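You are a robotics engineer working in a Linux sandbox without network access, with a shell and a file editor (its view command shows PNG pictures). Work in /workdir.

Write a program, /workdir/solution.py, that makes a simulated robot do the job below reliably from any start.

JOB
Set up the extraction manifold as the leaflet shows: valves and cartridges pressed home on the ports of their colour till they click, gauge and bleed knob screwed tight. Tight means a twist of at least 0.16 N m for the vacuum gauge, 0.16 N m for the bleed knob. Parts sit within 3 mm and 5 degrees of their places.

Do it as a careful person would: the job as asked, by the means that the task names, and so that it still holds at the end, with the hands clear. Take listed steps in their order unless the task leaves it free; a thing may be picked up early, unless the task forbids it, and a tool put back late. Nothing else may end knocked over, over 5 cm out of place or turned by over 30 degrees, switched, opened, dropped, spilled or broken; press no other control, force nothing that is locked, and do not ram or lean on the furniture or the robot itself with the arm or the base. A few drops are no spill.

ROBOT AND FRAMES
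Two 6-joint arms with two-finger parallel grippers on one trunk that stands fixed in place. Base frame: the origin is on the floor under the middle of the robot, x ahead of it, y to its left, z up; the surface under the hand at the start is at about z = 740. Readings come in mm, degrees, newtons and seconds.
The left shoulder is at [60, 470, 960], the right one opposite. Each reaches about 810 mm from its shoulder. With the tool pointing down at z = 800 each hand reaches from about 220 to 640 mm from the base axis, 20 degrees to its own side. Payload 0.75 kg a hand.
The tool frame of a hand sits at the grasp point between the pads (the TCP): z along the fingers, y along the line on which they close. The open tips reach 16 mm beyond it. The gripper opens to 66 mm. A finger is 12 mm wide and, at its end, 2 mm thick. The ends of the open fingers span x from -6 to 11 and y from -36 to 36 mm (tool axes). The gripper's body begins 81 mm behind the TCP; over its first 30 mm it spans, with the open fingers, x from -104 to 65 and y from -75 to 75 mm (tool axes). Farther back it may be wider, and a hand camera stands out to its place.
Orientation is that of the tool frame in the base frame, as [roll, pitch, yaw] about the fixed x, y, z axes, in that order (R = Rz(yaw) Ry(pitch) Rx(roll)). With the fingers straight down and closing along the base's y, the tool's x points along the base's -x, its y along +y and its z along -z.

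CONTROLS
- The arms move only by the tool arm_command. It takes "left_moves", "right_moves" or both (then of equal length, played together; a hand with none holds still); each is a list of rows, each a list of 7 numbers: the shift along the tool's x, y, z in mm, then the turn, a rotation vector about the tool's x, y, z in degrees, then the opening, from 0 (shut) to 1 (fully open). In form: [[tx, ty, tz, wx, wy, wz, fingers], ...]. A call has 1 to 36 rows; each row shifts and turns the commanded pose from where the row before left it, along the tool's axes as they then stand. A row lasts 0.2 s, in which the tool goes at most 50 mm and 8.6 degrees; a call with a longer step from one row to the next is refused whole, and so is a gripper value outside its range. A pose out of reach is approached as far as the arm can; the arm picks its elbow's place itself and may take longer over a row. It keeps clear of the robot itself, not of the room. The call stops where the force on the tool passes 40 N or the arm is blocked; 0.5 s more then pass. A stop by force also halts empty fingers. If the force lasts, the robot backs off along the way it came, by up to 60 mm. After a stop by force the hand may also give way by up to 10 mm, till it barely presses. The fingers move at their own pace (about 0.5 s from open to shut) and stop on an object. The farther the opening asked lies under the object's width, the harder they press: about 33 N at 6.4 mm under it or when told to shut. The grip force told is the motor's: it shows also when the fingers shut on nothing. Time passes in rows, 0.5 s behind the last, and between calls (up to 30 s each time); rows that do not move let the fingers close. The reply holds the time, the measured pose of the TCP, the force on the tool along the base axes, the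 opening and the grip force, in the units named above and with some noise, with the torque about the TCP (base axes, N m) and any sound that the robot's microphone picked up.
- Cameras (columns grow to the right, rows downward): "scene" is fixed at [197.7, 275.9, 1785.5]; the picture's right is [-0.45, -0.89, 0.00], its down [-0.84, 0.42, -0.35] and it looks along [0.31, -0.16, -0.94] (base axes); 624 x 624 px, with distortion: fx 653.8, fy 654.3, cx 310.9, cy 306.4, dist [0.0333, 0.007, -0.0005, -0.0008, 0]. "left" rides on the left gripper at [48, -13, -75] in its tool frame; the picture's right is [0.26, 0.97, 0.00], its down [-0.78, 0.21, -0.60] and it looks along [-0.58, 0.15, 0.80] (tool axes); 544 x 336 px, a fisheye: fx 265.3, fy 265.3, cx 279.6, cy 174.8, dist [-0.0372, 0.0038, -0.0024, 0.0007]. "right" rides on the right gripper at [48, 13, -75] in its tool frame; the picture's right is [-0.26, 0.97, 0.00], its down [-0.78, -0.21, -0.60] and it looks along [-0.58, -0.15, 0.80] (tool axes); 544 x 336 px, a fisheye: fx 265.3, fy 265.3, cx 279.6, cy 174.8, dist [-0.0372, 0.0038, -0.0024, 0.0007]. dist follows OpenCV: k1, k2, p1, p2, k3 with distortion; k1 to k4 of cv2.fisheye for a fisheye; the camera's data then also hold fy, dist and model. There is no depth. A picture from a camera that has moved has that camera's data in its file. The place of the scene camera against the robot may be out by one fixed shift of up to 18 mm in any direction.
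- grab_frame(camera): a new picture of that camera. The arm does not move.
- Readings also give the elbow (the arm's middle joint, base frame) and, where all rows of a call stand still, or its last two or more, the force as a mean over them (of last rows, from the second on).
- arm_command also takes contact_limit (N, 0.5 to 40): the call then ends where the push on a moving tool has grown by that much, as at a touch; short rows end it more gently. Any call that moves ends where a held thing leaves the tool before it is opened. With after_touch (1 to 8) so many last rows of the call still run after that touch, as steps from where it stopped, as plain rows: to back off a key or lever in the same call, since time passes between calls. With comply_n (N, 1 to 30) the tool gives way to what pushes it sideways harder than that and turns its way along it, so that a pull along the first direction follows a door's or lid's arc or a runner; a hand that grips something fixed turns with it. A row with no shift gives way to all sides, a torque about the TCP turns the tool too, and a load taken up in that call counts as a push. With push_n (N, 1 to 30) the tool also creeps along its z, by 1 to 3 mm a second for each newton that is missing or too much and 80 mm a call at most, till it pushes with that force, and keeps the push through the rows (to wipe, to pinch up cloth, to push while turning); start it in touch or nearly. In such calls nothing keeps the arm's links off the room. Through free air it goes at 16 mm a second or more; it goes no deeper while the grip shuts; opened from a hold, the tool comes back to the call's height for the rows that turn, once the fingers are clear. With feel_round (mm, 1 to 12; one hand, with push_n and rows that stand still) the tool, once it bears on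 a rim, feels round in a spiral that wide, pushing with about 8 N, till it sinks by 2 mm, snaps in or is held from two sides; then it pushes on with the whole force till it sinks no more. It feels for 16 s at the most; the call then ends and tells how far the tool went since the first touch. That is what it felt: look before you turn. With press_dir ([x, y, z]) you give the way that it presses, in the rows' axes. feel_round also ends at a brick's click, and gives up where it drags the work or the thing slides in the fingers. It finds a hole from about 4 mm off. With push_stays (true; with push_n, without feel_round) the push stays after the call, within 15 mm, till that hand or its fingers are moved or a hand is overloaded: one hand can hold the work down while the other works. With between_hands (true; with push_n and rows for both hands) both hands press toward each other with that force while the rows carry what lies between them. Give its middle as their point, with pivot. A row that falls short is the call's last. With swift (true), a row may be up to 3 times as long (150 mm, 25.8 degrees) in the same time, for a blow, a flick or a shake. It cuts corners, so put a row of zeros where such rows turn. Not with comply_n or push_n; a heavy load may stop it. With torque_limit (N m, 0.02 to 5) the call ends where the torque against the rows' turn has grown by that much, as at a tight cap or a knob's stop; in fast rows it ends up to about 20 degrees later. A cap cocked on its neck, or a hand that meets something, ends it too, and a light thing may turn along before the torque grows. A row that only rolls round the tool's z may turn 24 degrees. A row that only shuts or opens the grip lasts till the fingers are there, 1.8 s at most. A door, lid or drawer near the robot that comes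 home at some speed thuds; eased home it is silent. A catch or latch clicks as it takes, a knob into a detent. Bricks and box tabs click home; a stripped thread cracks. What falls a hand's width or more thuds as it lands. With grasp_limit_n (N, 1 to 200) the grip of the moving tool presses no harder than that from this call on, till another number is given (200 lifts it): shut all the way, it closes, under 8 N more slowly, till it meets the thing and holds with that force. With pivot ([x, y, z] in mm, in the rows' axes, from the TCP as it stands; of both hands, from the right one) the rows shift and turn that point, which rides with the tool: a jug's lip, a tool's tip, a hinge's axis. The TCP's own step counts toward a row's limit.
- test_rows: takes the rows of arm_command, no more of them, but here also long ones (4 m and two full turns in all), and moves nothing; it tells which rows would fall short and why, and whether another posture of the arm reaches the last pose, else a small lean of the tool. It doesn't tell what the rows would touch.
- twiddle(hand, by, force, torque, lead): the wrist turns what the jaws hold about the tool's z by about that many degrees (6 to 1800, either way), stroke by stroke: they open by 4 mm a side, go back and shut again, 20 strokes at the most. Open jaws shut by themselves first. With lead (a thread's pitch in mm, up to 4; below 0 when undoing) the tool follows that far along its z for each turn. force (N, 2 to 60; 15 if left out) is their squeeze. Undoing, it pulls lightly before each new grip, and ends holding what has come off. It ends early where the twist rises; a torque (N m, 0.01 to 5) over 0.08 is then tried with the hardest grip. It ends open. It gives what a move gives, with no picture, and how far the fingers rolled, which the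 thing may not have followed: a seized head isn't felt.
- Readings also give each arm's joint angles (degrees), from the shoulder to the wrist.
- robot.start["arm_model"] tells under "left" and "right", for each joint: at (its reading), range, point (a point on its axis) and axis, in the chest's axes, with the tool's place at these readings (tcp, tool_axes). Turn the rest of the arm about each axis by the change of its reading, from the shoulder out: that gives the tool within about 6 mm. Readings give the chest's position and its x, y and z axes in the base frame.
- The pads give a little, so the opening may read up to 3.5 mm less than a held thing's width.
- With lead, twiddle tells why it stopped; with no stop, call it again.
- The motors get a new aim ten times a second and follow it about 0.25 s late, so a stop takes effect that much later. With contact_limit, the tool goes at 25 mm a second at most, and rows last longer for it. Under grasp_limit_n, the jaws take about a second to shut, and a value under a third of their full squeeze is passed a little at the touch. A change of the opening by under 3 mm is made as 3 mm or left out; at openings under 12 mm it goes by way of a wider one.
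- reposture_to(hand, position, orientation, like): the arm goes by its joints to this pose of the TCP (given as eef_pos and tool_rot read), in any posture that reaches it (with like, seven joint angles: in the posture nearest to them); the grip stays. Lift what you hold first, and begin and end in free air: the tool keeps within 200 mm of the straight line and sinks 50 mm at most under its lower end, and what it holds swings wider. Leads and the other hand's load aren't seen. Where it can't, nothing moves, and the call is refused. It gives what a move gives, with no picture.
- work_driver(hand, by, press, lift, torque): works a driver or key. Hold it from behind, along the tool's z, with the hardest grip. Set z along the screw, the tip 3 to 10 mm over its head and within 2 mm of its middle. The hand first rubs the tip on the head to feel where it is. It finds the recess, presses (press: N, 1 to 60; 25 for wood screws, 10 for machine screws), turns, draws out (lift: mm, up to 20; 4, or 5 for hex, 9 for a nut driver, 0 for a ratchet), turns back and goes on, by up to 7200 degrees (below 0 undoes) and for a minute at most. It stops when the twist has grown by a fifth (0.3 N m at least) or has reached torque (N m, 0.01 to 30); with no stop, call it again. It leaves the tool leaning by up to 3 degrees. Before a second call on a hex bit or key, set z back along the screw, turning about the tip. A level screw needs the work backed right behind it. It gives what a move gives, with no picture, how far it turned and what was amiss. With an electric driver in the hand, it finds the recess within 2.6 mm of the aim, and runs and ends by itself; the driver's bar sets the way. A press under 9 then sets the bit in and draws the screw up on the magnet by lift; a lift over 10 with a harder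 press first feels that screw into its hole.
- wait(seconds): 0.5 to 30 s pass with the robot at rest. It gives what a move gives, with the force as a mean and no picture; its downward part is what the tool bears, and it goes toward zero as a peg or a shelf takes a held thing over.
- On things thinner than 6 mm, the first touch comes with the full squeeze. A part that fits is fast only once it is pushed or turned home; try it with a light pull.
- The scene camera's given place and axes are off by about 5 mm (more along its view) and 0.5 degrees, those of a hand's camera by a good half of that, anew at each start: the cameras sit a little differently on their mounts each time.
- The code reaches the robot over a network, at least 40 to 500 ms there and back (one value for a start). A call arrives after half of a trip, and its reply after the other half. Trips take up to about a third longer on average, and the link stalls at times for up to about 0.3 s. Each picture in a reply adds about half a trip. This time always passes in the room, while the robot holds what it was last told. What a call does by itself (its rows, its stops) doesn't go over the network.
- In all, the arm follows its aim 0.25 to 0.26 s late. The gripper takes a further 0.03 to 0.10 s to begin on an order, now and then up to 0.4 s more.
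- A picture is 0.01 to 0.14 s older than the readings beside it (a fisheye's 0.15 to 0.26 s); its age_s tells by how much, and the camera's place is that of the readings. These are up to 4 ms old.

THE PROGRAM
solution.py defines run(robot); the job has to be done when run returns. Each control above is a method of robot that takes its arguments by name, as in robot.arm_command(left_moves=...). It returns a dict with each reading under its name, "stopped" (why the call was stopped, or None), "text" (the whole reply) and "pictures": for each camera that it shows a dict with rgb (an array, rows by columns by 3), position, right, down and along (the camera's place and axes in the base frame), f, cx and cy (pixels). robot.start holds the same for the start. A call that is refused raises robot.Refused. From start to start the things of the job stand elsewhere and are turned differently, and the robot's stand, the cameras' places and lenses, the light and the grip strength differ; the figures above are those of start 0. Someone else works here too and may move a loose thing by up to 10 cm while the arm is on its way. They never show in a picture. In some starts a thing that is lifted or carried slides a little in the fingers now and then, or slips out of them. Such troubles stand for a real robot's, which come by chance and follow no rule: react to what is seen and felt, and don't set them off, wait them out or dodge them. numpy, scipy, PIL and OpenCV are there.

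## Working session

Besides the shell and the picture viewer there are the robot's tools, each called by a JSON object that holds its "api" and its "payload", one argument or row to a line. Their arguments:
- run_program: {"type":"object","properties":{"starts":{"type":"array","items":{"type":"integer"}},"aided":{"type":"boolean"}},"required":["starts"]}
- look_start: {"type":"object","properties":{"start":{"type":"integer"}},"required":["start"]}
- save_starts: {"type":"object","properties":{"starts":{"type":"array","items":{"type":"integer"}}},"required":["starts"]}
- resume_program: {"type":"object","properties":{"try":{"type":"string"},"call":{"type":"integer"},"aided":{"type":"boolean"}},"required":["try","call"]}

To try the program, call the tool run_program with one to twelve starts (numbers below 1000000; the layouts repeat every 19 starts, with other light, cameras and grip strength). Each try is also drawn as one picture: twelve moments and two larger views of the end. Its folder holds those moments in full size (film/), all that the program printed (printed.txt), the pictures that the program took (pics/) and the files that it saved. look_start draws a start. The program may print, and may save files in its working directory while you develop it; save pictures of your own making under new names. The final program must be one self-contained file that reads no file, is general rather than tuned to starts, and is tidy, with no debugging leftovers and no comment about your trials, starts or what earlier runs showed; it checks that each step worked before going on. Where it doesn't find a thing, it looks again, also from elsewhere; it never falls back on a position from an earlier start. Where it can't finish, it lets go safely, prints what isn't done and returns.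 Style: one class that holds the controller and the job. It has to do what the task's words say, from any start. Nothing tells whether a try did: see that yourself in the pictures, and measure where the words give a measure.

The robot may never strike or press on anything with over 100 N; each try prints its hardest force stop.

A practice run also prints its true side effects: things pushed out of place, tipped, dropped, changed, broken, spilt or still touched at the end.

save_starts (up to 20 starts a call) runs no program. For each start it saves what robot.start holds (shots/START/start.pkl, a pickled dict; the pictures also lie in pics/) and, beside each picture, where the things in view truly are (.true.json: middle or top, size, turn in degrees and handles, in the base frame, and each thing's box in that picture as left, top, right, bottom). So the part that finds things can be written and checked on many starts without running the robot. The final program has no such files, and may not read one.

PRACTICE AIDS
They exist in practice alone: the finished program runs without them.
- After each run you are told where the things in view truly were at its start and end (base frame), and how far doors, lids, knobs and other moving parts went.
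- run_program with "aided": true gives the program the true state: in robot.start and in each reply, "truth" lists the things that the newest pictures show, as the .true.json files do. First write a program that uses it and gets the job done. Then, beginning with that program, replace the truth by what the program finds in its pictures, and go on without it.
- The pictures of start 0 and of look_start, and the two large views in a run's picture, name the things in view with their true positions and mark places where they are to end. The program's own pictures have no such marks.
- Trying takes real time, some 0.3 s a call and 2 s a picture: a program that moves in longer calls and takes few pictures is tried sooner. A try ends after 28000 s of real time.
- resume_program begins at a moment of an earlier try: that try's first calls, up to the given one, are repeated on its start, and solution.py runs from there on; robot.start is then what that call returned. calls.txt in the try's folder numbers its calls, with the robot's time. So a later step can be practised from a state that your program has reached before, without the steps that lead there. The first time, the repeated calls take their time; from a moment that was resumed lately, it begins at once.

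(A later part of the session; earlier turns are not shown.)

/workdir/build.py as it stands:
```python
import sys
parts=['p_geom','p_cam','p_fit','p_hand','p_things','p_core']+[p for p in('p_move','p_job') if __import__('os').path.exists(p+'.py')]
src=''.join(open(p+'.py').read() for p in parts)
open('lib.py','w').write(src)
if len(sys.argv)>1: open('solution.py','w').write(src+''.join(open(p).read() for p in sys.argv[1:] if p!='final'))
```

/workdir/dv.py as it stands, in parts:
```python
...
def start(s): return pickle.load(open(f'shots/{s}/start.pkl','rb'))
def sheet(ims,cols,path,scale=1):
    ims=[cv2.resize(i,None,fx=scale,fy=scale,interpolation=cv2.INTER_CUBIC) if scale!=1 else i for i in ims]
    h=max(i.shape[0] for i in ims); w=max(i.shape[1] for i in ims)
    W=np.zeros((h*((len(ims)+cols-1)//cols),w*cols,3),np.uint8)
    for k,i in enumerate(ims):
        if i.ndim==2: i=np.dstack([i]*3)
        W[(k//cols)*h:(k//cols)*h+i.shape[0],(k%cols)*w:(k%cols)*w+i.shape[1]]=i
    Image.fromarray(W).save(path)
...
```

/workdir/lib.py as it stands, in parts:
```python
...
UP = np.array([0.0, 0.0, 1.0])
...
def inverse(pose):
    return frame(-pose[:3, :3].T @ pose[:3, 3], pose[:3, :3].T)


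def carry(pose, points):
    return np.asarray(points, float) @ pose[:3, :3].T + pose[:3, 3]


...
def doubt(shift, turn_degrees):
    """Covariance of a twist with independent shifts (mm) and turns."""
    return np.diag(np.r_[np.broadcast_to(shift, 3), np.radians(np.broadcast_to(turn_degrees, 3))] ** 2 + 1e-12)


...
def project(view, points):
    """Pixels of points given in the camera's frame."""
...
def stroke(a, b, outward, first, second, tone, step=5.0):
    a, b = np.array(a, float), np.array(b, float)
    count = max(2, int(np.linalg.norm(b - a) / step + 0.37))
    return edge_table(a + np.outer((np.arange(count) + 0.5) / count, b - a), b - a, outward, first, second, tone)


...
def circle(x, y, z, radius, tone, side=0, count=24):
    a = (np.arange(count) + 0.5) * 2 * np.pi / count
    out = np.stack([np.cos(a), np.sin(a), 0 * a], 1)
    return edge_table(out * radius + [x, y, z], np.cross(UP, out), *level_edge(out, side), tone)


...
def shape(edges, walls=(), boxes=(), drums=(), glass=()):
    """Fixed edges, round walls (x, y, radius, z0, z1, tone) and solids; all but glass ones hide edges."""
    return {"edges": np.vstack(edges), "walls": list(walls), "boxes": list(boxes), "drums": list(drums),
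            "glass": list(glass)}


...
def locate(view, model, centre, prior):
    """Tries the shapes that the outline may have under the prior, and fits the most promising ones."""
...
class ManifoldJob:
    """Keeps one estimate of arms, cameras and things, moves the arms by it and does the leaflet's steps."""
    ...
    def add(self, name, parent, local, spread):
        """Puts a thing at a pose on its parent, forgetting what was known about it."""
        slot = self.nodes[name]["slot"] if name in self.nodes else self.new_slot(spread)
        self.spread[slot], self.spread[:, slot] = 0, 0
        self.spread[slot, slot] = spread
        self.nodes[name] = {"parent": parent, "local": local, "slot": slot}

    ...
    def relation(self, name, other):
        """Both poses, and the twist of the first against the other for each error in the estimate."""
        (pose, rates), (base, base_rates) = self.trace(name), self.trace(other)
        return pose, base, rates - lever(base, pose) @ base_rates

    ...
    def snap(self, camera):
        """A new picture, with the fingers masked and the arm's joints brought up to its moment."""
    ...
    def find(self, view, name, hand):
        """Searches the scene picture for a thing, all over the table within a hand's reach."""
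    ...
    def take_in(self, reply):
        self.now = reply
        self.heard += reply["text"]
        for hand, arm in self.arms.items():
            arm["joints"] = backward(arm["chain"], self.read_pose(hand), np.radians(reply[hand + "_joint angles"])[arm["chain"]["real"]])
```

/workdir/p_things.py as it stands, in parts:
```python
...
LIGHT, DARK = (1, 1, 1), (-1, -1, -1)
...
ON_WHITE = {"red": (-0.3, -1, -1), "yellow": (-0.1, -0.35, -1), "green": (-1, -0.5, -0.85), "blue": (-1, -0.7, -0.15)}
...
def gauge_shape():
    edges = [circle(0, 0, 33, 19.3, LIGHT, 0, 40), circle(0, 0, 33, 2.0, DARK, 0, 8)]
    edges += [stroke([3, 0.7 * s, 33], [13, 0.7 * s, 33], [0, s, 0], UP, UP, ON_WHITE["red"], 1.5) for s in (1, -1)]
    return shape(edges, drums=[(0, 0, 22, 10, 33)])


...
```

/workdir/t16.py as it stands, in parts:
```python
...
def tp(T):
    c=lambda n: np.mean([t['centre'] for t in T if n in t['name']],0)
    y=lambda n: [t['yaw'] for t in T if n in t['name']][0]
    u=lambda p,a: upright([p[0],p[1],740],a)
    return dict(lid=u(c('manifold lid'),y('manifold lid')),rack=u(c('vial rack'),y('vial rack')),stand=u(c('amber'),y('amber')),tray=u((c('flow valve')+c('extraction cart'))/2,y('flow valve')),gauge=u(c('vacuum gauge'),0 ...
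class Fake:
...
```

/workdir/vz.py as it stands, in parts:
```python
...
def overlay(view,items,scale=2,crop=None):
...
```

```bash
cd /workdir && cat dv.py vz.py xbase.py t16.py m_dev.py; cat solution.py | tail -60; ls runs shots/0 shots/0/pics; cat runs/007*/calls.txt | head -20
```

```text
import numpy as np, cv2, pickle, json, glob
from scipy.spatial.transform import Rotation as Rot
from PIL import Image
np.set_printoptions(precision=2,suppress=True,linewidth=160)
def load_pic(path):
    d=json.load(open(path[:-4]+'.json'))
    for k in('position','right','down','along','dist'): d[k]=np.array(d[k],float)
    d['rgb']=np.array(Image.open(path).convert('RGB'))
    return d
def camR(p):
    R=np.stack([p['right'],p['down'],p['along']],1); u,_,v=np.linalg.svd(R); return u@v
def K(p): return np.array([[p['f'],0,p['cx']],[0,p['fy'],p['cy']],[0,0,1]])
def proj(p,X):
    X=np.atleast_2d(X); c=(X-p['position'])@camR(p)
    if p['model']=='fisheye':
        r=np.hypot(c[:,0],c[:,1]); th=np.arctan2(r,c[:,2]); k=p['dist']
        td=th*(1+k[0]*th**2+k[1]*th**4+k[2]*th**6+k[3]*th**8)
        s=td/np.maximum(r,1e-9)
        return np.stack([p['f']*c[:,0]*s+p['cx'],p['fy']*c[:,1]*s+p['cy']],1)
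    return cv2.projectPoints(c,np.zeros(3),np.zeros(3),K(p),p['dist'])[0][:,0]
def ray(p,uv):
    uv=np.atleast_2d(np.array(uv,float))
    if p['model']=='fisheye':
        x=(uv[:,0]-p['cx'])/p['f']; y=(uv[:,1]-p['cy'])/p['fy']; td=np.hypot(x,y); th=td.copy(); k=p['dist']
        for _ in range(20): th=td/(1+k[0]*th**2+k[1]*th**4+k[2]*th**6+k[3]*th**8)
        s=np.sin(th)/np.maximum(td,1e-9); d=np.stack([x*s,y*s,np.cos(th)],1)
    else:
        n=cv2.undistortPoints(uv[:,None],K(p),p['dist'])[:,0]; d=np.c_[n,np.ones(len(n))]; d/=np.linalg.norm(d,axis=1)[:,None]
    return d@camR(p).T
def onz(p,uv,z):
    d=ray(p,uv); return p['position']+d*((z-p['position'][2])/d[:,2])[:,None]
def ortho(p,z,x0,x1,y0,y1,s=1.0):
    xs=np.arange(x1,x0,-1/s); ys=np.arange(y1,y0,-1/s)
    X,Y=np.meshgrid(xs,ys,indexing='ij')
    uv=proj(p,np.c_[X.ravel(),Y.ravel(),np.full(X.size,z)]).reshape(*X.shape,2).astype(np.float32)
    return cv2.remap(p['rgb'],uv[...,0],uv[...,1],cv2.INTER_CUBIC)
def start(s): return pickle.load(open(f'shots/{s}/start.pkl','rb'))
def sheet(ims,cols,path,scale=1):
    ims=[cv2.resize(i,None,fx=scale,fy=scale,interpolation=cv2.INTER_CUBIC) if scale!=1 else i for i in ims]
    h=max(i.shape[0] for i in ims); w=max(i.shape[1] for i in ims)
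    W=np.zeros((h*((len(ims)+cols-1)//cols),w*cols,3),np.uint8)
    for k,i in enumerate(ims):
        if i.ndim==2: i=np.dstack([i]*3)
        W[(k//cols)*h:(k//cols)*h+i.shape[0],(k%cols)*w:(k%cols)*w+i.shape[1]]=i
    Image.fromarray(W).save(path)
def rpy(a): return Rot.from_euler('xyz',a,degrees=True).as_matrix()
J6=[0,1,3,4,5,6]
class Kin:
    def __init__(s,m):
        s.at=np.radians(m['at'])[J6]; s.pt=np.array(m['point'])[J6]+[0,0,960]; a=np.array(m['axis'])[J6]; s.ax=a/np.linalg.norm(a,axis=1)[:,None]
        s.tcp=np.array(m['tcp'])+[0,0,960]; u,_,v=np.linalg.svd(np.array(m['tool_axes']).T); s.R=u@v
    def fk(s,q,full=False):
        R=np.eye(3); t=np.zeros(3); A=[];P=[]
        for i in range(6):
            A.append(R@s.ax[i]); P.append(R@s.pt[i]+t)
            Ri=Rot.from_rotvec(s.ax[i]*(q[i]-s.at[i])).as_matrix()
            t=t+R@(s.pt[i]-Ri@s.pt[i]); R=R@Ri
        p=R@s.tcp+t; A=np.array(A);P=np.array(P)
        J=np.vstack([np.cross(A,p-P).T,A.T])
        return (p,R@s.R,J,A,P) if full else (p,R@s.R,J)
    def ik(s,p,R,q):
        q=q.copy()
        for _ in range(30):
            pp,RR,J=s.fk(q); e=np.r_[p-pp,Rot.from_matrix(R@RR.T).as_rotvec()]
            q+=np.linalg.solve(J,e)
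            if np.abs(e).max()<1e-7: break
        return q
def plot(series,title='',W=560,H=300,x=None):
    import PIL.ImageDraw as ID
    im=Image.new('RGB',(W,H),'white'); d=ID.Draw(im); Y=np.array(series,float); X=np.arange(Y.shape[1]) if x is None else np.array(x,float)
    y0,y1=np.nanmin(Y),np.nanmax(Y); f=lambda a,b:(10+(a-X.min())/(np.ptp(X)+1e-9)*(W-20),H-10-(b-y0)/(y1-y0+1e-9)*(H-30))
    if y0<0<y1: d.line([f(X.min(),0),f(X.max(),0)],fill='lightgrey')
    for y,c in zip(Y,['red','green','blue','black','orange','magenta']):
        pts=[f(a,b) for a,b in zip(X,y) if np.isfinite(b)]; d.line(pts,fill=c)
        for u,v in pts: d.ellipse([u-1,v-1,u+1,v+1],fill=c)
    d.text((4,2),f'{title} y[{y0:.2f},{y1:.2f}] x[{X.min():.1f},{X.max():.1f}]',fill='black'); return np.array(im)
from dv import *
def overlay(view,items,scale=2,crop=None):
    im=cv2.resize((255*(view['rgb']/255.)**.8).astype(np.uint8),None,fx=scale,fy=scale,interpolation=cv2.INTER_CUBIC)
    for model,pose in items:
        t,px,n=draw_outline(view,model,pose)
        if not len(t): continue
        miss,found=find_edges(view,px,n,t[:,15:],1.5)
        for p,m,f in zip(px,miss,found):
            cv2.circle(im,tuple(np.rint(((p+.5)*scale-.5)*16).astype(int)),20,(0,255,0) if f and abs(m)<1 else (255,0,255),-1,cv2.LINE_AA,4)
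    if crop: im=im[crop[1]*scale:crop[3]*scale,crop[0]*scale:crop[2]*scale]
    return im
import numpy as np, pickle, time
from scipy.spatial.transform import Rotation as Rot
np.set_printoptions(precision=2,suppress=True,linewidth=200)
def rpy(a): return Rot.from_euler('xyz',a,degrees=True).as_matrix()
SH={'left':np.array([60,470,960.]),'right':np.array([60,-470,960.])}
def ori(az,t):
    az,t=np.radians([az,t])
    z=np.array([np.sin(t)*np.cos(az),np.sin(t)*np.sin(az),-np.cos(t)]); y=np.array([-np.sin(az),np.cos(az),0])
    return np.stack([np.cross(y,z),y,z],1)
class X:
    def __init__(s,robot):
        s.robot=robot; s.log=[]; s.r=robot.start
        s.cmd={h:[np.array(robot.start[h+'_eef_pos']),rpy(robot.start[h+'_tool_rot'])] for h in('left','right')}
        s.g={'left':1.,'right':1.}
    def move(s,h,p,R=None,g=None,tag='',step=35,hold=0,quiet=False,**kw):
        p0,R0=s.cmd[h]
        if R is None: R=R0
        if g is None: g=s.g[h]
        s.g[h]=g
        p=np.array(p,float)
        assert np.linalg.norm(p-199.7*R[:,2]-SH[h])<600,(tag,np.linalg.norm(p-199.7*R[:,2]-SH[h]))
        rv=Rot.from_matrix(R0.T@R).as_rotvec(degrees=True)
        n=int(max(1,np.ceil(np.linalg.norm(p-p0)/step),np.ceil(np.linalg.norm(rv)/7)))
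        rows=[];Rc=R0
        for i in range(n):
            rows.append([*(Rc.T@(p-p0)/n),*(rv/n),g])
            Rc=Rc@Rot.from_rotvec(rv/n,degrees=True).as_matrix()
        rows+=[[0]*6+[g]]*hold
        r=s.robot.arm_command(**{h+'_moves':[[float(x) for x in q] for q in rows]},**kw)
        s.cmd[h]=[p,R]; s.r=r
        e=np.array(r[h+'_eef_pos'])-p
        er=Rot.from_matrix(rpy(r[h+'_tool_rot'])@R.T).as_rotvec(degrees=True)
        if not quiet: print(tag,h,'t',r['time'],'pos',r[h+'_eef_pos'],'err',e.round(1),er.round(1),'F',r[h+'_contact_force'],r[h+'_wrist_torque'],'q',r[h+'_joint angles'],'gap',r[h+'_finger_gap'],r['stopped'],s.extra(r))
        s.log.append(dict(tag=tag,h=h,p=p,R=R,r=r))
        return r
    def extra(s,r):
        return [l for l in r['text'].split('\n') if not l.startswith(('left_','right_','time','chest','left joints','right joints'))]
    def shot(s,c,tag=''):
        r=s.robot.grab_frame(camera=c)
        s.log.append(dict(tag=tag,cam=c,pic=r['pictures'][c],r=s.r,truth=r.get('truth')))
        return r['pictures'][c]
    def save(s): pickle.dump(s.log,open('log.pkl','wb'))
import sys,time
from dv import *
from lib import *
exec(open('vz.py').read())
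def tp(T):
    c=lambda n: np.mean([t['centre'] for t in T if n in t['name']],0)
    y=lambda n: [t['yaw'] for t in T if n in t['name']][0]
    u=lambda p,a: upright([p[0],p[1],740],a)
    return dict(lid=u(c('manifold lid'),y('manifold lid')),rack=u(c('vial rack'),y('vial rack')),stand=u(c('amber'),y('amber')),tray=u((c('flow valve')+c('extraction cart'))/2,y('flow valve')),gauge=u(c('vacuum gauge'),0),knob=u(c('bleed knob'),0),tank=upright([537,70,740],-90))
class Fake:
    def grab_frame(s,camera): return {'pictures':{camera:s.l['pic']}}
for s in eval(sys.argv[1]):
    L=[l for l in pickle.load(open(f'runs/005_start{s}/log.pkl','rb')) if 'pic' in l]; P=tp(L[0]['truth'])
    rb=Fake(); rb.start=start(s); j=ManifoldJob(rb); rb.l=L[0]; j.take_in(L[0]['r']); v=j.snap('scene'); out=[]; t=time.time()
    for n,h in(('tank','left'),('rack','left'),('stand','left'),('lid','left'),('tray','right'),('gauge','right'),('knob','right')):
        ok=j.find(v,n,h); out.append(f"{n}:{ok} {(j.pose(n)-P[n])[:2,3].round(0) if n in j.nodes else ''}")
    print(s,round(time.time()-t),*out); out=[]; t=time.time()
    for l in L[1:]:
        rb.l=l; j.take_in(l['r']); h=l['cam']
        if l['tag'] in('g',): out.append(int(j.sight_fingers(h))); continue
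        n={'vial':'stand','blk':'tank'}.get(l['tag'],l['tag'])
        if n not in j.nodes: continue
        v=j.snap(h); a=inverse(j.pose(h))@j.pose(n); ok=j.measure(v,n); b=inverse(j.pose(h))@j.pose(n)
        d=np.linalg.norm((inverse(a)-inverse(b))[:3,3]); out.append(f"{n[:2]}:{d:.1f}" if ok else n+':FAIL')
    print('  ',round(time.time()-t),*out); print('  ',*[f"{n}{(j.pose(n)-P[n])[:3,3].round(1)}" for n in P if n in j.nodes])
LIGHT, DARK = (1, 1, 1), (-1, -1, -1)
HUES = {"red": (1, -0.55, -0.45), "yellow": (0.55, 0.35, -0.9), "green": (-0.9, 0.85, 0.05), "blue": (-0.7, -0.25, 0.95)}
ON_WHITE = {"red": (-0.3, -1, -1), "yellow": (-0.1, -0.35, -1), "green": (-1, -0.5, -0.85), "blue": (-1, -0.7, -0.15)}
G=dict(lid_z=14,disc=13.5,p1=35,p2=75,lid_t=8,hx=6,hy=24,lid_h=40,ring=3.8,
 rack_z=22,hole=11.6,hole_d=1,post=5,head=8,head_z=66,
 vial_r=11,stand_x=92,stand_y=22,stand_z=14,vp=46,lab0=44,lab1=58,
 tx=110,ty=50,tz=110,tw=7,tt=4,bx1=170,by=53,bz=50,sx=146,sy0=-33,sy1=33,sr0=4,sr1=5,sz=60,
 trx=92,tr0=-47,tr1=47,trz=16,valve_r=8.5,valve_z=40,sock=3.6,cr=7.8,fl=10.5,cz=84,cl0=42,cl1=68,cin=6.3,
 gr=22,gz=33,gd=19.5,gz0=10,kr=13,kz=19)
def lid_m(g):
    z=g['lid_z']; xs=[-g['p2'],-g['p1'],g['p1'],g['p2']]
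    e=[oblong(-111,111,-51,51,z,LIGHT)]
    for x,c in zip(xs,('red','yellow','green','blue')):
        e+=[circle(x,0,z,g['disc'],ON_WHITE[c]),circle(x,0,z,g['ring'],-np.array(ON_WHITE[c]),count=10)]
    b=(-g['hx'],g['hx'],-g['hy'],g['hy'])
    e+=[oblong(*b,g['lid_h'],DARK,-1),oblong(*b,z,DARK,1),posts(*b,z,g['lid_h'],DARK)]
    return shape(e,boxes=[(*b,z,g['lid_h'])])
def rack_m(g):
    z=g['rack_z']; xs=[-g['p2'],-g['p1'],g['p1'],g['p2']]
    e=[oblong(-98,98,-38,38,z,LIGHT)]+[circle(x,0,z-g['hole_d'],g['hole'],DARK) for x in xs]
    e+=[circle(0,0,82,g['head'],LIGHT,count=12)]
    return shape(e,drums=[(0,0,g['post']+1,z,82),(0,0,g['head'],g['head_z'],82)])
def stand_m(g):
    xs=np.array([-1.5,-.5,.5,1.5])*g['vp']; r=g['vial_r']; b=(-g['stand_x'],g['stand_x'],-g['stand_y'],g['stand_y']); z=g['stand_z']
    e=[oblong(*b,z,DARK,-1),oblong(*b,0,DARK,1),oblong(*b,z,LIGHT,1),posts(*b,0,z,DARK)]; w=[]
    for x in xs:
        e+=[circle(x,0,78,r,DARK,-1),circle(x,0,g['lab0'],r,LIGHT,1),circle(x,0,g['lab1'],r,DARK,1)]
        w+=[(x,0,r,g['lab1'],78,DARK),(x,0,r,z+8,g['lab0'],DARK)]
    return shape(e,w,drums=[(x,0,r,z,78) for x in xs])
def tank_m(g):
    tx,ty,tz,w=g['tx'],g['ty'],g['tz'],g['tw']; t=g['tt']
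    b=(tx,g['bx1'],-g['by'],g['by'])
    e=[oblong(-tx,tx,-ty,ty,tz,DARK,-1),oblong(-tx,tx,-ty,ty,tz-t,DARK,1),oblong(-tx+w,tx-w,-ty+w,ty-w,tz,LIGHT,1),oblong(-tx+w,tx-w,-ty+w,ty-w,tz-t,LIGHT,-1)]
    e+=[oblong(*b,g['bz'],DARK,-1),oblong(*b,0,DARK,1),posts(*b,0,g['bz'],DARK)]; ws=[]
    for y,r in((g['sy0'],g['sr0']),(g['sy1'],g['sr1'])):
        e+=[circle(g['sx'],y,g['sz'],r,HUES['yellow'],-1,count=14),circle(g['sx'],y,g['bz'],r,HUES['yellow'],1,count=14)]; ws+=[(g['sx'],y,r,g['bz'],g['sz'],HUES['yellow'])]
    return shape(e,ws,boxes=[(*b,0,g['bz'])])
def tray_m(g):
    xs=np.array([-1.5,-.5,.5,1.5])*g['vp']; b=(-g['trx'],g['trx'],g['tr0'],g['tr1']); z=g['trz']
    e=[oblong(*b,z,DARK,-1),oblong(*b,0,DARK,1),oblong(*b,z,LIGHT,1),posts(*b,0,z,DARK)]; w=[]; d=[]
    for x,c in zip(xs,('yellow','blue','red','green')):
        r=g['valve_r']; e+=[circle(x,-25,g['valve_z'],r,HUES[c],-1,count=20),circle(x,-25,g['valve_z'],r,LIGHT,1,count=20),circle(x,-25,g['valve_z'],g['sock'],DARK,count=8),circle(x,-25,g.get('vb',z),r,HUES[c],1,count=20)]
        w+=[(x,-25,r,z,g['valve_z'],HUES[c])]; d+=[(x,-25,r,z,g['valve_z'])]
    for x,c in zip(xs,('green','red','blue','yellow')):
        r=g['cr']; e+=[circle(x,25,g['cz'],g['fl'],LIGHT),circle(x,25,g['cz'],g['cin'],DARK,count=16),circle(x,25,g['cl0'],r,HUES[c],1,count=16),circle(x,25,g['cl1'],r,-np.array(HUES[c]),1,count=16)]
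        w+=[(x,25,r,g['cl0'],g['cl1'],HUES[c])]; d+=[(x,25,r,z,g['cz']),(x,25,g['fl'],g['cz']-2,g['cz'])]
    return shape(e,w,drums=d)
def gauge_m(g):
    return shape([circle(0,0,g['gz'],g['gd'],LIGHT,count=40),circle(0,0,g['gz'],2,DARK,count=6)])
def knob_m(g):
    y=HUES['yellow']; r=g['kr']
    return shape([circle(0,0,g['kz'],r,y,-1,count=32),circle(0,0,0,r,y,1,count=32)],[(0,0,r,0,g['kz'],y)])
import os,pickle
if os.path.exists('G.pkl'): G.update(pickle.load(open('G.pkl','rb')))
import numpy as np, pickle, time
from scipy.spatial.transform import Rotation as Rot
np.set_printoptions(precision=2,suppress=True,linewidth=200)
def rpy(a): return Rot.from_euler('xyz',a,degrees=True).as_matrix()
SH={'left':np.array([60,470,960.]),'right':np.array([60,-470,960.])}
def ori(az,t):
    az,t=np.radians([az,t])
    z=np.array([np.sin(t)*np.cos(az),np.sin(t)*np.sin(az),-np.cos(t)]); y=np.array([-np.sin(az),np.cos(az),0])
    return np.stack([np.cross(y,z),y,z],1)
class X:
    def __init__(s,robot):
        s.robot=robot; s.log=[]; s.r=robot.start
        s.cmd={h:[np.array(robot.start[h+'_eef_pos']),rpy(robot.start[h+'_tool_rot'])] for h in('left','right')}
        s.g={'left':1.,'right':1.}
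    def move(s,h,p,R=None,g=None,tag='',step=35,hold=0,quiet=False,**kw):
        p0,R0=s.cmd[h]
        if R is None: R=R0
        if g is None: g=s.g[h]
        s.g[h]=g
        p=np.array(p,float)
        assert np.linalg.norm(p-199.7*R[:,2]-SH[h])<600,(tag,np.linalg.norm(p-199.7*R[:,2]-SH[h]))
        rv=Rot.from_matrix(R0.T@R).as_rotvec(degrees=True)
        n=int(max(1,np.ceil(np.linalg.norm(p-p0)/step),np.ceil(np.linalg.norm(rv)/7)))
        rows=[];Rc=R0
        for i in range(n):
            rows.append([*(Rc.T@(p-p0)/n),*(rv/n),g])
            Rc=Rc@Rot.from_rotvec(rv/n,degrees=True).as_matrix()
        rows+=[[0]*6+[g]]*hold
        r=s.robot.arm_command(**{h+'_moves':[[float(x) for x in q] for q in rows]},**kw)
        s.cmd[h]=[p,R]; s.r=r
        e=np.array(r[h+'_eef_pos'])-p
        er=Rot.from_matrix(rpy(r[h+'_tool_rot'])@R.T).as_rotvec(degrees=True)
        if not quiet: print(tag,h,'t',r['time'],'pos',r[h+'_eef_pos'],'err',e.round(1),er.round(1),'F',r[h+'_contact_force'],r[h+'_wrist_torque'],'q',r[h+'_joint angles'],'gap',r[h+'_finger_gap'],r['stopped'],s.extra(r))
        s.log.append(dict(tag=tag,h=h,p=p,R=R,r=r))
        return r
    def extra(s,r):
        return [l for l in r['text'].split('\n') if not l.startswith(('left_','right_','time','chest','left joints','right joints'))]
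    def shot(s,c,tag=''):
        r=s.robot.grab_frame(camera=c)
        s.log.append(dict(tag=tag,cam=c,pic=r['pictures'][c],r=s.r,truth=r.get('truth')))
        return r['pictures'][c]
    def save(s): pickle.dump(s.log,open('log.pkl','wb'))
def run(robot):
    x=X(robot); h='left'
    p=np.array([540,100,930.]); R=ori(-35,22)
    x.move(h,p,R,quiet=True); robot.wait(seconds=30); x.move(h,p,quiet=True,tag='0')
    for sg in(1,-1):
        for i in range(22):
            R=R@rpy([0,0,.1*sg]); x.move(h,p,R,quiet=True,tag='roll',hold=2)
    for ax in(1,0,2):
      for sg in(1,-1):
        for i in range(24):
            p=p+np.eye(3)[ax]*.25*sg; x.move(h,p,R,quiet=True,tag=f't{ax}',hold=2)
      robot.wait(seconds=20)
    x.save()
runs:
002_start0
003_start0
004_start1
005_start1
005_start12
005_start16
005_start2
005_start3
005_start5
005_start8
005_start9
006_start0
007_start0

shots/0:
pics
start.pkl

shots/0/pics:
000_left.json
000_left.png
000_left.true.json
000_right.json
000_right.png
000_right.true.json
000_scene.json
000_scene.png
000_scene.true.json
1 2.2 s arm_command
2 32.9 s wait
3 33.9 s arm_command
4 35.2 s arm_command
5 36.6 s arm_command
6 37.9 s arm_command
7 39.3 s arm_command
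8 40.6 s arm_command
9 42.0 s arm_command
10 43.3 s arm_command
11 44.6 s arm_command
12 46.0 s arm_command
13 47.4 s arm_command
14 48.7 s arm_command
15 50.0 s arm_command
16 51.4 s arm_command
17 52.8 s arm_command
18 54.1 s arm_command
19 55.5 s arm_command
20 56.8 s arm_command
```

View /workdir/start0/pics/000_scene.png

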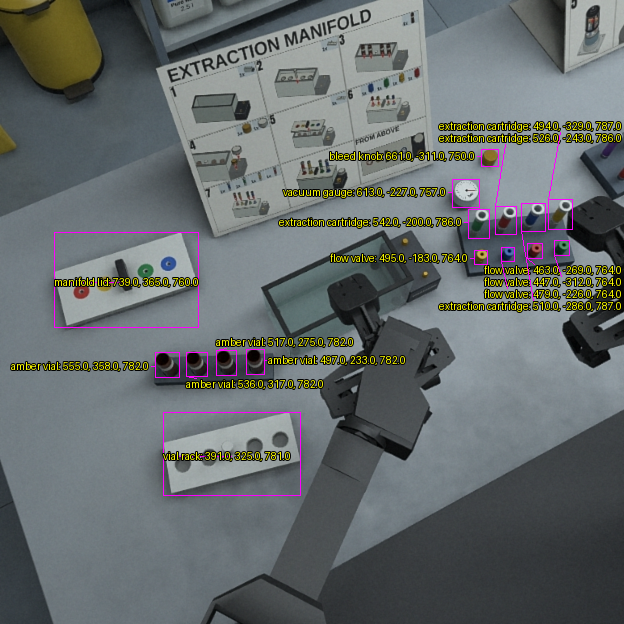

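```bash
cd /workdir && cat shots/0/pics/000_scene.true.json | head -c 2500; echo; python3 -c "
import pickle
s=pickle.load(open('shots/0/start.pkl','rb')); print(s.keys()); print(s['text']); print(s['arm_model']['left'])"; cat > t17.py <<'E'
import sys,time
from dv import *
from lib import *
exec(open('vz.py').read())
ims=[]
for s in (1,2,3,5,8,9,12,16):
    L=[l for l in pickle.load(open(f'runs/005_start{s}/log.pkl','rb')) if 'pic' in l]
    print(s,[l['tag'] for l in L]) if s==1 else None
    ims+=[l['pic']['rgb'] for l in L if l['tag'] in('knob',)][:1]
    ims+=[l['pic']['rgb'] for l in L if l['tag'] in('gauge',)][:1]
sheet(ims,4,'v/a.png',0.8)
E
python3 t17.py
```

```text
{"time_s": 0.0, "things": [{"name": "vial rack", "centre": [391.0, 325.0, 781.0], "size": [196.0, 76.0, 82.0], "yaw": -103.0, "tilt": 0, "foot_top_z": [740.0, 822.0], "box": [163, 412, 300, 495]}, {"name": "amber vial", "centre": [555.0, 358.0, 782.0], "size": [22.0, 22.0, 72.0], "yaw": -115.0, "tilt": 0, "foot_top_z": [746.0, 818.0], "box": [155, 352, 179, 377]}, {"name": "amber vial", "centre": [536.0, 317.0, 782.0], "size": [22.0, 22.0, 72.0], "yaw": -115.0, "tilt": 0, "foot_top_z": [746.0, 818.0], "box": [186, 352, 207, 376]}, {"name": "amber vial", "centre": [517.0, 275.0, 782.0], "size": [22.0, 22.0, 72.0], "yaw": -115.0, "tilt": 0, "foot_top_z": [746.0, 818.0], "box": [216, 350, 236, 375]}, {"name": "amber vial", "centre": [497.0, 233.0, 782.0], "size": [22.0, 22.0, 72.0], "yaw": -115.0, "tilt": 0, "foot_top_z": [746.0, 818.0], "box": [246, 349, 264, 374]}, {"name": "manifold lid", "centre": [739.0, 365.0, 760.0], "size": [222.0, 102.0, 40.0], "yaw": -97.0, "tilt": 0, "foot_top_z": [740.0, 780.0], "box": [54, 232, 198, 327]}, {"name": "flow valve", "centre": [463.0, -269.0, 764.0], "size": [17.0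, 17.0, 31.0], "yaw": -110.0, "tilt": 0, "foot_top_z": [749.0, 780.0], "box": [527, 243, 542, 258]}, {"name": "flow valve", "centre": [495.0, -183.0, 764.0], "size": [17.0, 17.0, 31.0], "yaw": -110.0, "tilt": 0, "foot_top_z": [749.0, 780.0], "box": [474, 250, 487, 264]}, {"name": "flow valve", "centre": [447.0, -312.0, 764.0], "size": [17.0, 17.0, 31.0], "yaw": -110.0, "tilt": 0, "foot_top_z": [749.0, 780.0], "box": [554, 240, 569, 255]}, {"name": "flow valve", "centre": [479.0, -226.0, 764.0], "size": [17.0, 17.0, 31.0], "yaw": -110.0, "tilt": 0, "foot_top_z": [749.0, 780.0], "box": [501, 247, 514, 261]}, {"name": "extraction cartridge", "centre": [526.0, -243.0, 786.0], "size": [21.0, 21.0, 75.0], "yaw": -110.0, "tilt": 0, "foot_top_z": [749.0, 824.0], "box": [495, 206, 516, 234]}, {"name": "extraction cartridge", "centre": [494.0, -329.0, 787.0], "size": [21.0, 21.0, 75.0], "yaw": -110.0, "tilt": 0, "foot_top_z": [749.0, 824.0], "box": [548, 199, 572, 229]}, {"name": "extraction cartridge", "centre": [542.0, -200.0, 786.0], "size": [21.0, 21.0, 75.0], "yaw": -110.0, "tilt": 0, "foot_top_z": [749.0, 824.0], "box": [468, 209, 489, 238]}, {"name": "extraction cartridge", "centre": [510.0, -286.0, 787.0], "size": [21.0, 21.0, 75.0], "yaw": -110.0, "tilt": 0, "foot_top_z": [749.0, 824.0], "box": [521, 203, 545, 231]}, {"name": "vacuum gauge", "centre": [613.0, 
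dict_keys(['stopped', 'text', 'time', 'left_eef_pos', 'left_tool_rot', 'left_contact_force', 'left_wrist_torque', 'left_finger_gap', 'left_grasp_force', 'left_joint angles', 'left_elbow', 'right_eef_pos', 'right_tool_rot', 'right_contact_force', 'right_wrist_torque', 'right_finger_gap', 'right_grasp_force', 'right_joint angles', 'right_elbow', 'chest position', 'chest axes', 'pictures', 'arm_model'])
time: 0.0
left_eef_pos: [331.2, 123.4, 982.9]
left_tool_rot: [179.4, -0.6, -180.0]
left_contact_force: [-0.1, -0.1, -0.8]
left_wrist_torque: [0.01, 0.0, -0.03]
left_finger_gap: 65.9
left_grasp_force: 0.1
left_joint angles: [51.9, 17.4, 0.0, 81.4, 0.1, 82.0, 51.8]
left_elbow: [149.9, 355.0, 1228.9]
right_eef_pos: [264.5, -118.3, 1070.7]
right_tool_rot: [-179.4, -0.3, -180.0]
right_contact_force: [0.5, -0.5, 0.3]
right_wrist_torque: [0.03, -0.05, -0.01]
right_finger_gap: 65.9
right_grasp_force: 0.1
right_joint angles: [59.8, 9.9, 0.0, 75.2, 0.0, 95.5, 59.7]
right_elbow: [114.9, -374.9, 1245.0]
chest position: [0.0, 0.1, 960.0]
chest axes: [[1.0, 0.0, 0.0], [0.0, 1.0, 0.0], [0.0, 0.0, 1.0]]
{'at': [51.9, 17.37, 0.01, 81.44, 0.12, 82.03, 51.81], 'range': [[-175.0, 175.0], [-104.0, 70.0], [0.0, 0.0], [2.0, 178.0], [-175.0, 175.0], [-105.0, 126.0], [-175.0, 175.0]], 'point': [[60.0, 470.0, -48.0], [60.0, 470.0, 0.0], [60.0, 470.0, 0.0], [150.3, 354.8, 268.6], [272.3, 199.3, 237.9], [333.3, 121.5, 222.6], [332.1, 122.6, 117.9]], 'axis': [[0.0, 0.0, -1.0], [0.7869, 0.6171, 0.0], [0.0, 0.0, 0.0], [0.7869, 0.6171, 0.0], [-0.6098, 0.7776, 0.1531], [0.7867, 0.6173, -0.0021], [0.0106, -0.0102, 0.9999]], 'slides': [False, False, False, False, False, False, False], 'tcp': [331.2, 123.6, 22.9], 'tool_axes': [[-1.0, 0.0004, 0.0098], [0.0005, 0.9999, 0.0102], [-0.0098, 0.0102, -0.9999]]}
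1 ['', 'g', 'g', 'g', 'g', 'rack', 'rack', 'rack', 'vial', 'vial', 'vial', 'lid', 'lid', 'tank', 'tank', 'tank', 'tank', 'tank', 'tank', 'back', 'tray', 'tray', 'tray', 'gauge', 'knob', 'blk', 'blk', 'blk', 'blk', 'blk', 'blk', 'back']
```

View /workdir/v/a.png

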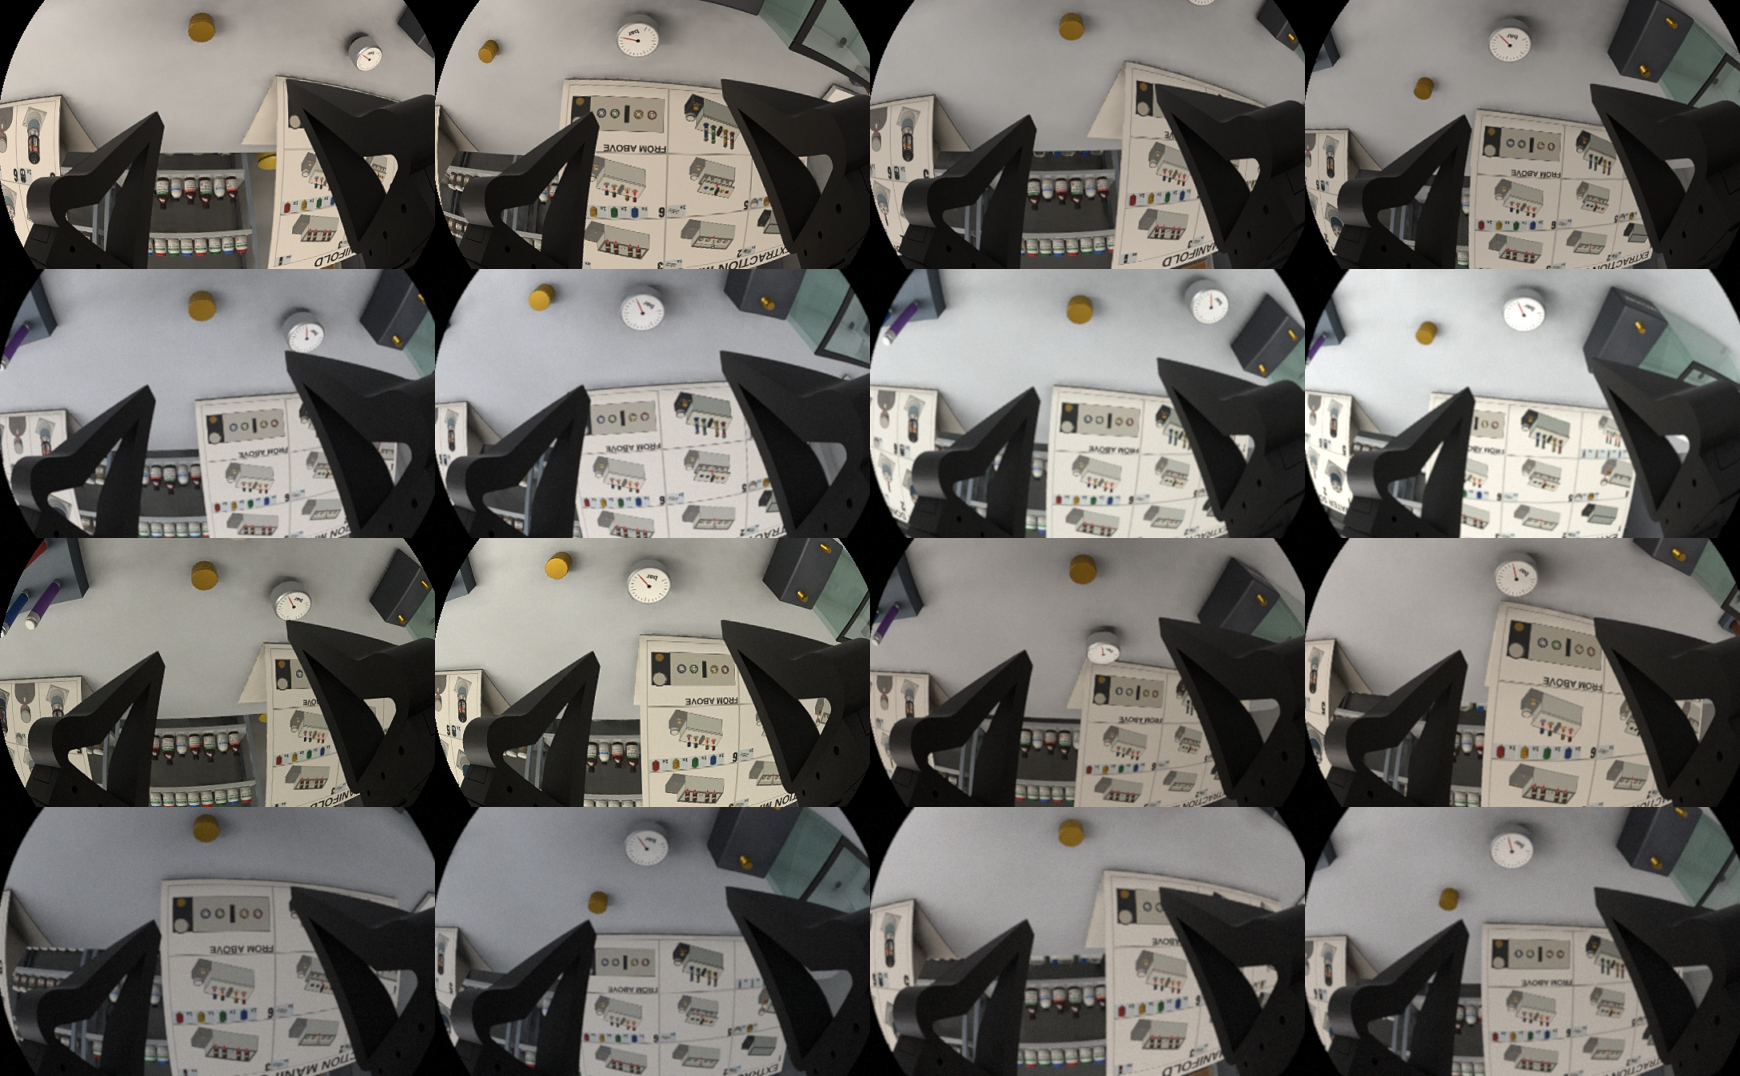

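```bash
cd /workdir && python3 build.py && cat > t18.py <<'E'
import sys,time
from dv import *
from lib import *
import lib
exec(open('vz.py').read())
exec(open('t16.py').read().split('for s in eval')[0].split("exec(open('vz.py').read())")[1])
ims=[]
for s in (1,2,3,5,8,16):
    L=[l for l in pickle.load(open(f'runs/005_start{s}/log.pkl','rb')) if 'pic' in l]; P=tp(L[0]['truth'])
    rb=Fake(); rb.start=start(s); j=ManifoldJob(rb); rb.l=L[0]; j.take_in(L[0]['r'])
    for n in('knob','gauge'):
        j.add(n,None,P[n],doubt([10,10,.3],[.1,.1,4]))
        l=[l for l in L if l['tag']==n][0]; rb.l=l; j.take_in(l['r']); v=j.snap('right')
        pose,v['pose'],link=j.relation(n,v['camera']); prior=link@j.spread@link.T+doubt(.08,.04)
        f=locate(v,j.shapes[n],pose,prior)
        print(s,n,None if f is None else (round(f['share'],2),f['count'],round(f['surprise'],1)))
        if f:
            px=project(v,carry(inverse(v['pose'])@f['pose'],[[0,0,15]]))[0].astype(int)
            u,w=px; ims.append(overlay(v,[(j.shapes[n],f['pose'])],4,(u-40,max(w-40,0),u+40,max(w-40,0)+80)))
sheet(ims,4,'v/a.png')
E
python3 t18.py
```

```text
1 knob (np.float64(0.91), 40, np.float64(1.0))
1 gauge (np.float64(0.77), 48, np.float64(0.3))
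2 knob (np.float64(0.95), 42, np.float64(1.4))
2 gauge (np.float64(0.81), 50, np.float64(0.0))
3 knob (np.float64(0.91), 40, np.float64(0.2))
3 gauge (np.float64(0.77), 48, np.float64(1.6))
5 knob (np.float64(0.66), 29, np.float64(1.8))
5 gauge (np.float64(0.79), 49, np.float64(0.5))
8 knob (np.float64(0.95), 42, np.float64(0.7))
8 gauge (np.float64(0.81), 50, np.float64(0.7))
16 knob (np.float64(0.91), 40, np.float64(1.3))
16 gauge (np.float64(0.77), 48, np.float64(0.6))
```

View /workdir/v/a.png

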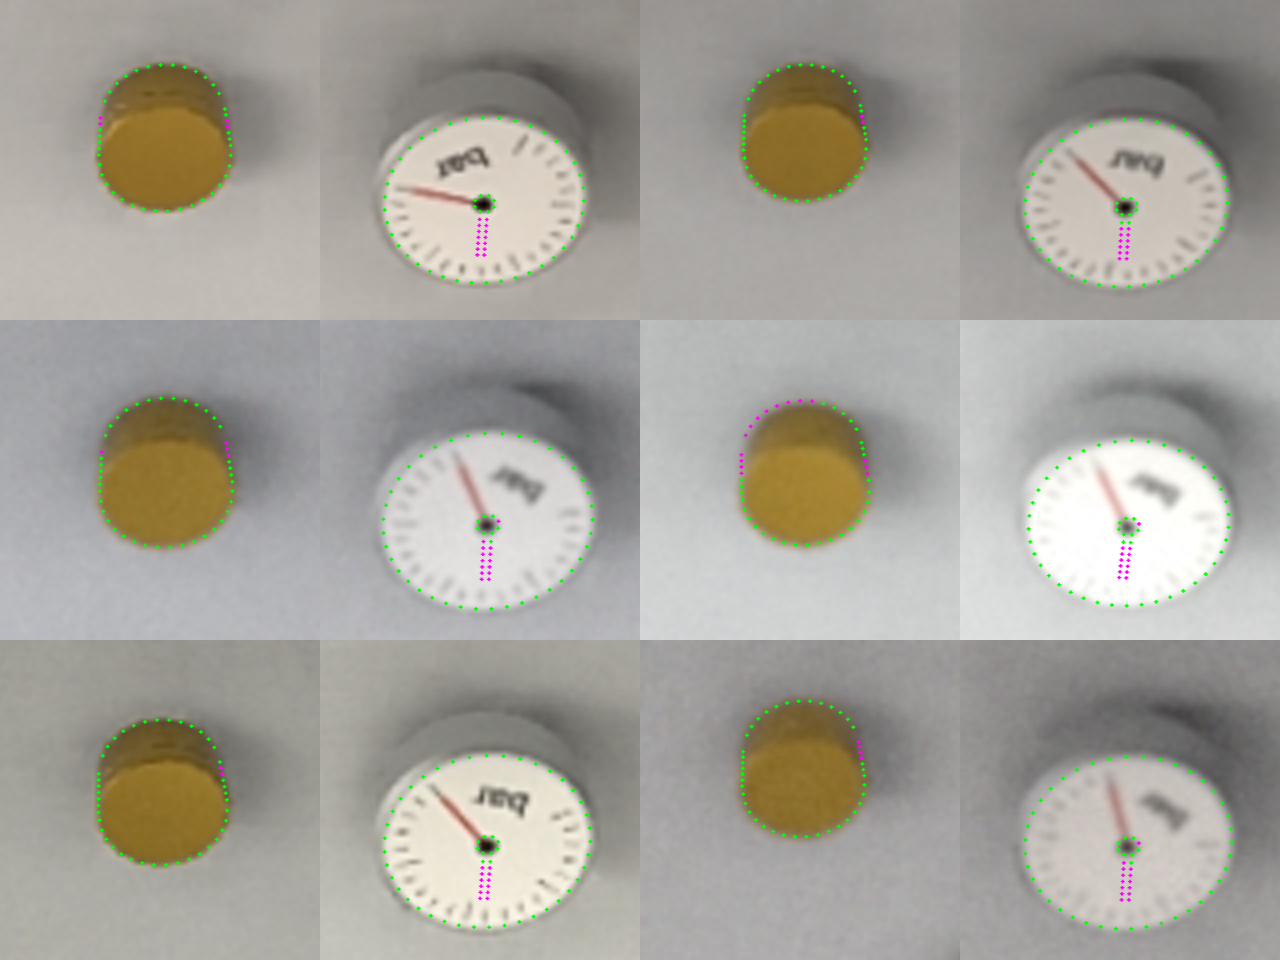

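```bash
cd /workdir && python3 - <<'E'
s=open('p_things.py').read()
s=s.replace('''    edges = [circle(0, 0, 33, 19.3, LIGHT, 0, 40), circle(0, 0, 33, 2.0, DARK, 0, 8)]
    edges += [stroke([3, 0.7 * s, 33], [13, 0.7 * s, 33], [0, s, 0], UP, UP, ON_WHITE["red"], 1.5) for s in (1, -1)]
    return shape(edges, drums=[(0, 0, 22, 10, 33)])''','''    return shape([circle(0, 0, 33, 19.3, LIGHT, 0, 40), circle(0, 0, 33, 2.0, DARK, 0, 10)], drums=[(0, 0, 22, 10, 33)])''')
open('p_things.py','w').write(s)
E
python3 build.py; cat > t19.py <<'E'
import sys,time
from dv import *
from lib import *
import lib
exec(open('vz.py').read())
exec(open('t16.py').read().split('for s in eval')[0].split("exec(open('vz.py').read())")[1])
ims=[]
bf=lib.best_fit
for s in (1,2,3,5,8,9,12,16):
    L=[l for l in pickle.load(open(f'runs/005_start{s}/log.pkl','rb')) if 'pic' in l]; P=tp(L[0]['truth'])
    rb=Fake(); rb.start=start(s); j=ManifoldJob(rb); rb.l=L[0]; j.take_in(L[0]['r']); v=j.snap('scene')
    for n in('knob','gauge','tray'):
        got=[]
        def spy(f):
            f=list(f); got.append(f); return bf(f)
        lib.best_fit=spy
        ok=j.find(v,n,'right')
        fs=sorted(filter(None,got[0]),key=lambda o:-o['count']*o['share'])
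        seen=[];o=[]
        for f in fs:
            p=f['pose'][:2,3]
            if all(np.linalg.norm(p-q)>15 for q in seen): seen.append(p); o.append(f"{(p-P[n][:2,3]).round(0)} {f['share']:.2f} {f['count']}")
        print(s,n,ok,o[:4], len(got)>1 and [(round(f['share'],2),f['count']) for f in got[1] if f][:2])
    ims.append(v['rgb'][100:330,380:624])
sheet(ims,4,'v/a.png',1.8)
E
python3 t19.py
```

```text
1 knob False ['[-1. -9.] 0.53 23', '[ -91. -289.] 0.45 20', '[-142. -186.] 0.36 16', '[-225.   78.] 0.36 15'] False
1 gauge True ['[ 0. -8.] 0.80 40', '[133. 109.] 0.54 27', '[148. -58.] 0.50 25', '[-201.  -13.] 0.46 23'] [(np.float64(0.8), 40), (np.float64(0.8), 40)]
1 tray True ['[-5. -3.] 0.93 632', '[17. 85.] 0.43 287', '[ 6. 41.] 0.38 258', '[-15. -48.] 0.36 246'] [(np.float64(0.93), 632), (np.float64(0.93), 632)]
2 knob True ['[ 14. -15.] 1.00 45', '[-253.  148.] 0.51 23'] [(np.float64(0.96), 43), (np.float64(0.96), 43)]
2 gauge True ['[ -23. -397.] 0.80 40', '[ 8. -7.] 0.76 38', '[-130.    2.] 0.42 21', '[-119.  -50.] 0.38 19'] [(np.float64(0.78), 39), (np.float64(0.78), 39)]
2 tray True ['[6. 4.] 0.94 634', '[-17.  91.] 0.40 274'] [(np.float64(0.93), 632), (np.float64(0.94), 633)]
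3 knob True ['[17. -5.] 0.69 29', '[   3. -321.] 0.43 16', '[-175.   70.] 0.39 14', '[ -40. -211.] 0.33 14'] [(np.float64(0.69), 29), (np.float64(0.69), 29)]
3 gauge True ['[16. -5.] 0.70 35', '[233. -55.] 0.54 27', '[ -49. -298.] 0.50 25', '[206. 129.] 0.50 25'] [(np.float64(0.7), 35), (np.float64(0.68), 34)]
3 tray True ['[13. -4.] 0.87 536', '[-26.  79.] 0.48 259', '[ 107. -285.] 0.27 171', '[ 150. -335.] 0.18 66'] [(np.float64(0.87), 535), (np.float64(0.87), 535)]
5 knob True ['[ 8. -0.] 0.68 30', '[  -1. -322.] 0.58 26', '[ -44. -212.] 0.52 23', '[-200.  112.] 0.37 16'] [(np.float64(0.64), 28), (np.float64(0.66), 29)]
5 gauge True ['[ 7. -1.] 0.72 36', '[  31. -440.] 0.62 31', '[247.  73.] 0.60 30', '[  16. -290.] 0.46 23'] [(np.float64(0.7), 35), (np.float64(0.7), 35)]
5 tray True ['[4. 4.] 0.92 577'] [(np.float64(0.91), 574), (np.float64(0.91), 574)]
8 knob True ['[ 7. 10.] 1.00 44', '[-93. 133.] 0.36 16', '[ -49. -132.] 0.32 14', '[  6. 303.] 0.27 12'] [(np.float64(1.0), 44), (np.float64(1.0), 44)]
8 gauge True ['[ 7. 12.] 0.92 46', '[-41. 304.] 0.52 26', '[111.  26.] 0.48 24', '[-148.   -9.] 0.42 21'] [(np.float64(0.94), 47), (np.float64(0.94), 47)]
8 tray False ['[-0.  5.] 0.48 339', '[ 135. -291.] 0.27 46', '[ 137. -340.] 0.68 15', '[  -5. -223.] 0.19 51'] False
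9 knob True ['[ 8. -9.] 0.91 40', '[  47. -381.] 0.63 19', '[ -16. -284.] 0.43 19', '[-139.  -31.] 0.40 18'] [(np.float64(0.91), 40), (np.float64(0.91), 40)]
9 gauge True ['[10. -9.] 0.68 34', '[ -88. -418.] 0.67 16', '[129. 175.] 0.46 23', '[ -99. -265.] 0.42 21'] [(np.float64(0.66), 33), (np.float64(0.66), 33)]
9 tray True ['[4. 1.] 0.84 583', '[ 138. -340.] 0.30 160', '[ 446. -370.] 0.70 55', '[ 180. -291.] 0.18 114'] [(np.float64(0.84), 581), (np.float64(0.84), 581)]
12 knob True ['[18.  4.] 0.95 40', '[-250.   54.] 0.58 25', '[-256.  -48.] 0.55 23', '[-312.   93.] 0.37 16'] [(np.float64(0.95), 40), (np.float64(0.95), 40)]
12 gauge True ['[16.  6.] 0.72 36', '[236. 145.] 0.54 27', '[254. -67.] 0.46 23', '[201. -78.] 0.44 22'] [(np.float64(0.72), 36), (np.float64(0.72), 36)]
12 tray True ['[ 8. -2.] 0.96 636', '[  6. -47.] 0.39 253', '[ 56. -49.] 0.32 206', '[ 194. -357.] 0.21 26'] [(np.float64(0.96), 636), (np.float64(0.96), 636)]
16 knob True ['[ -1. -26.] 1.00 44', '[-115. -351.] 0.57 25', '[-294.   29.] 0.41 18', '[-167. -242.] 0.40 18'] [(np.float64(1.0), 44), (np.float64(1.0), 44)]
16 gauge True ['[ -2. -24.] 0.66 33', '[211. -18.] 0.60 30', '[199. 153.] 0.54 27', '[ -48. -433.] 0.50 25'] [(np.float64(0.66), 33), (np.float64(0.66), 33)]
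16 tray True ['[ -7. -13.] 0.91 620', '[17. 26.] 0.38 257', '[ 425. -382.] 0.71 60'] [(np.float64(0.91), 620), (np.float64(0.91), 620)]
```

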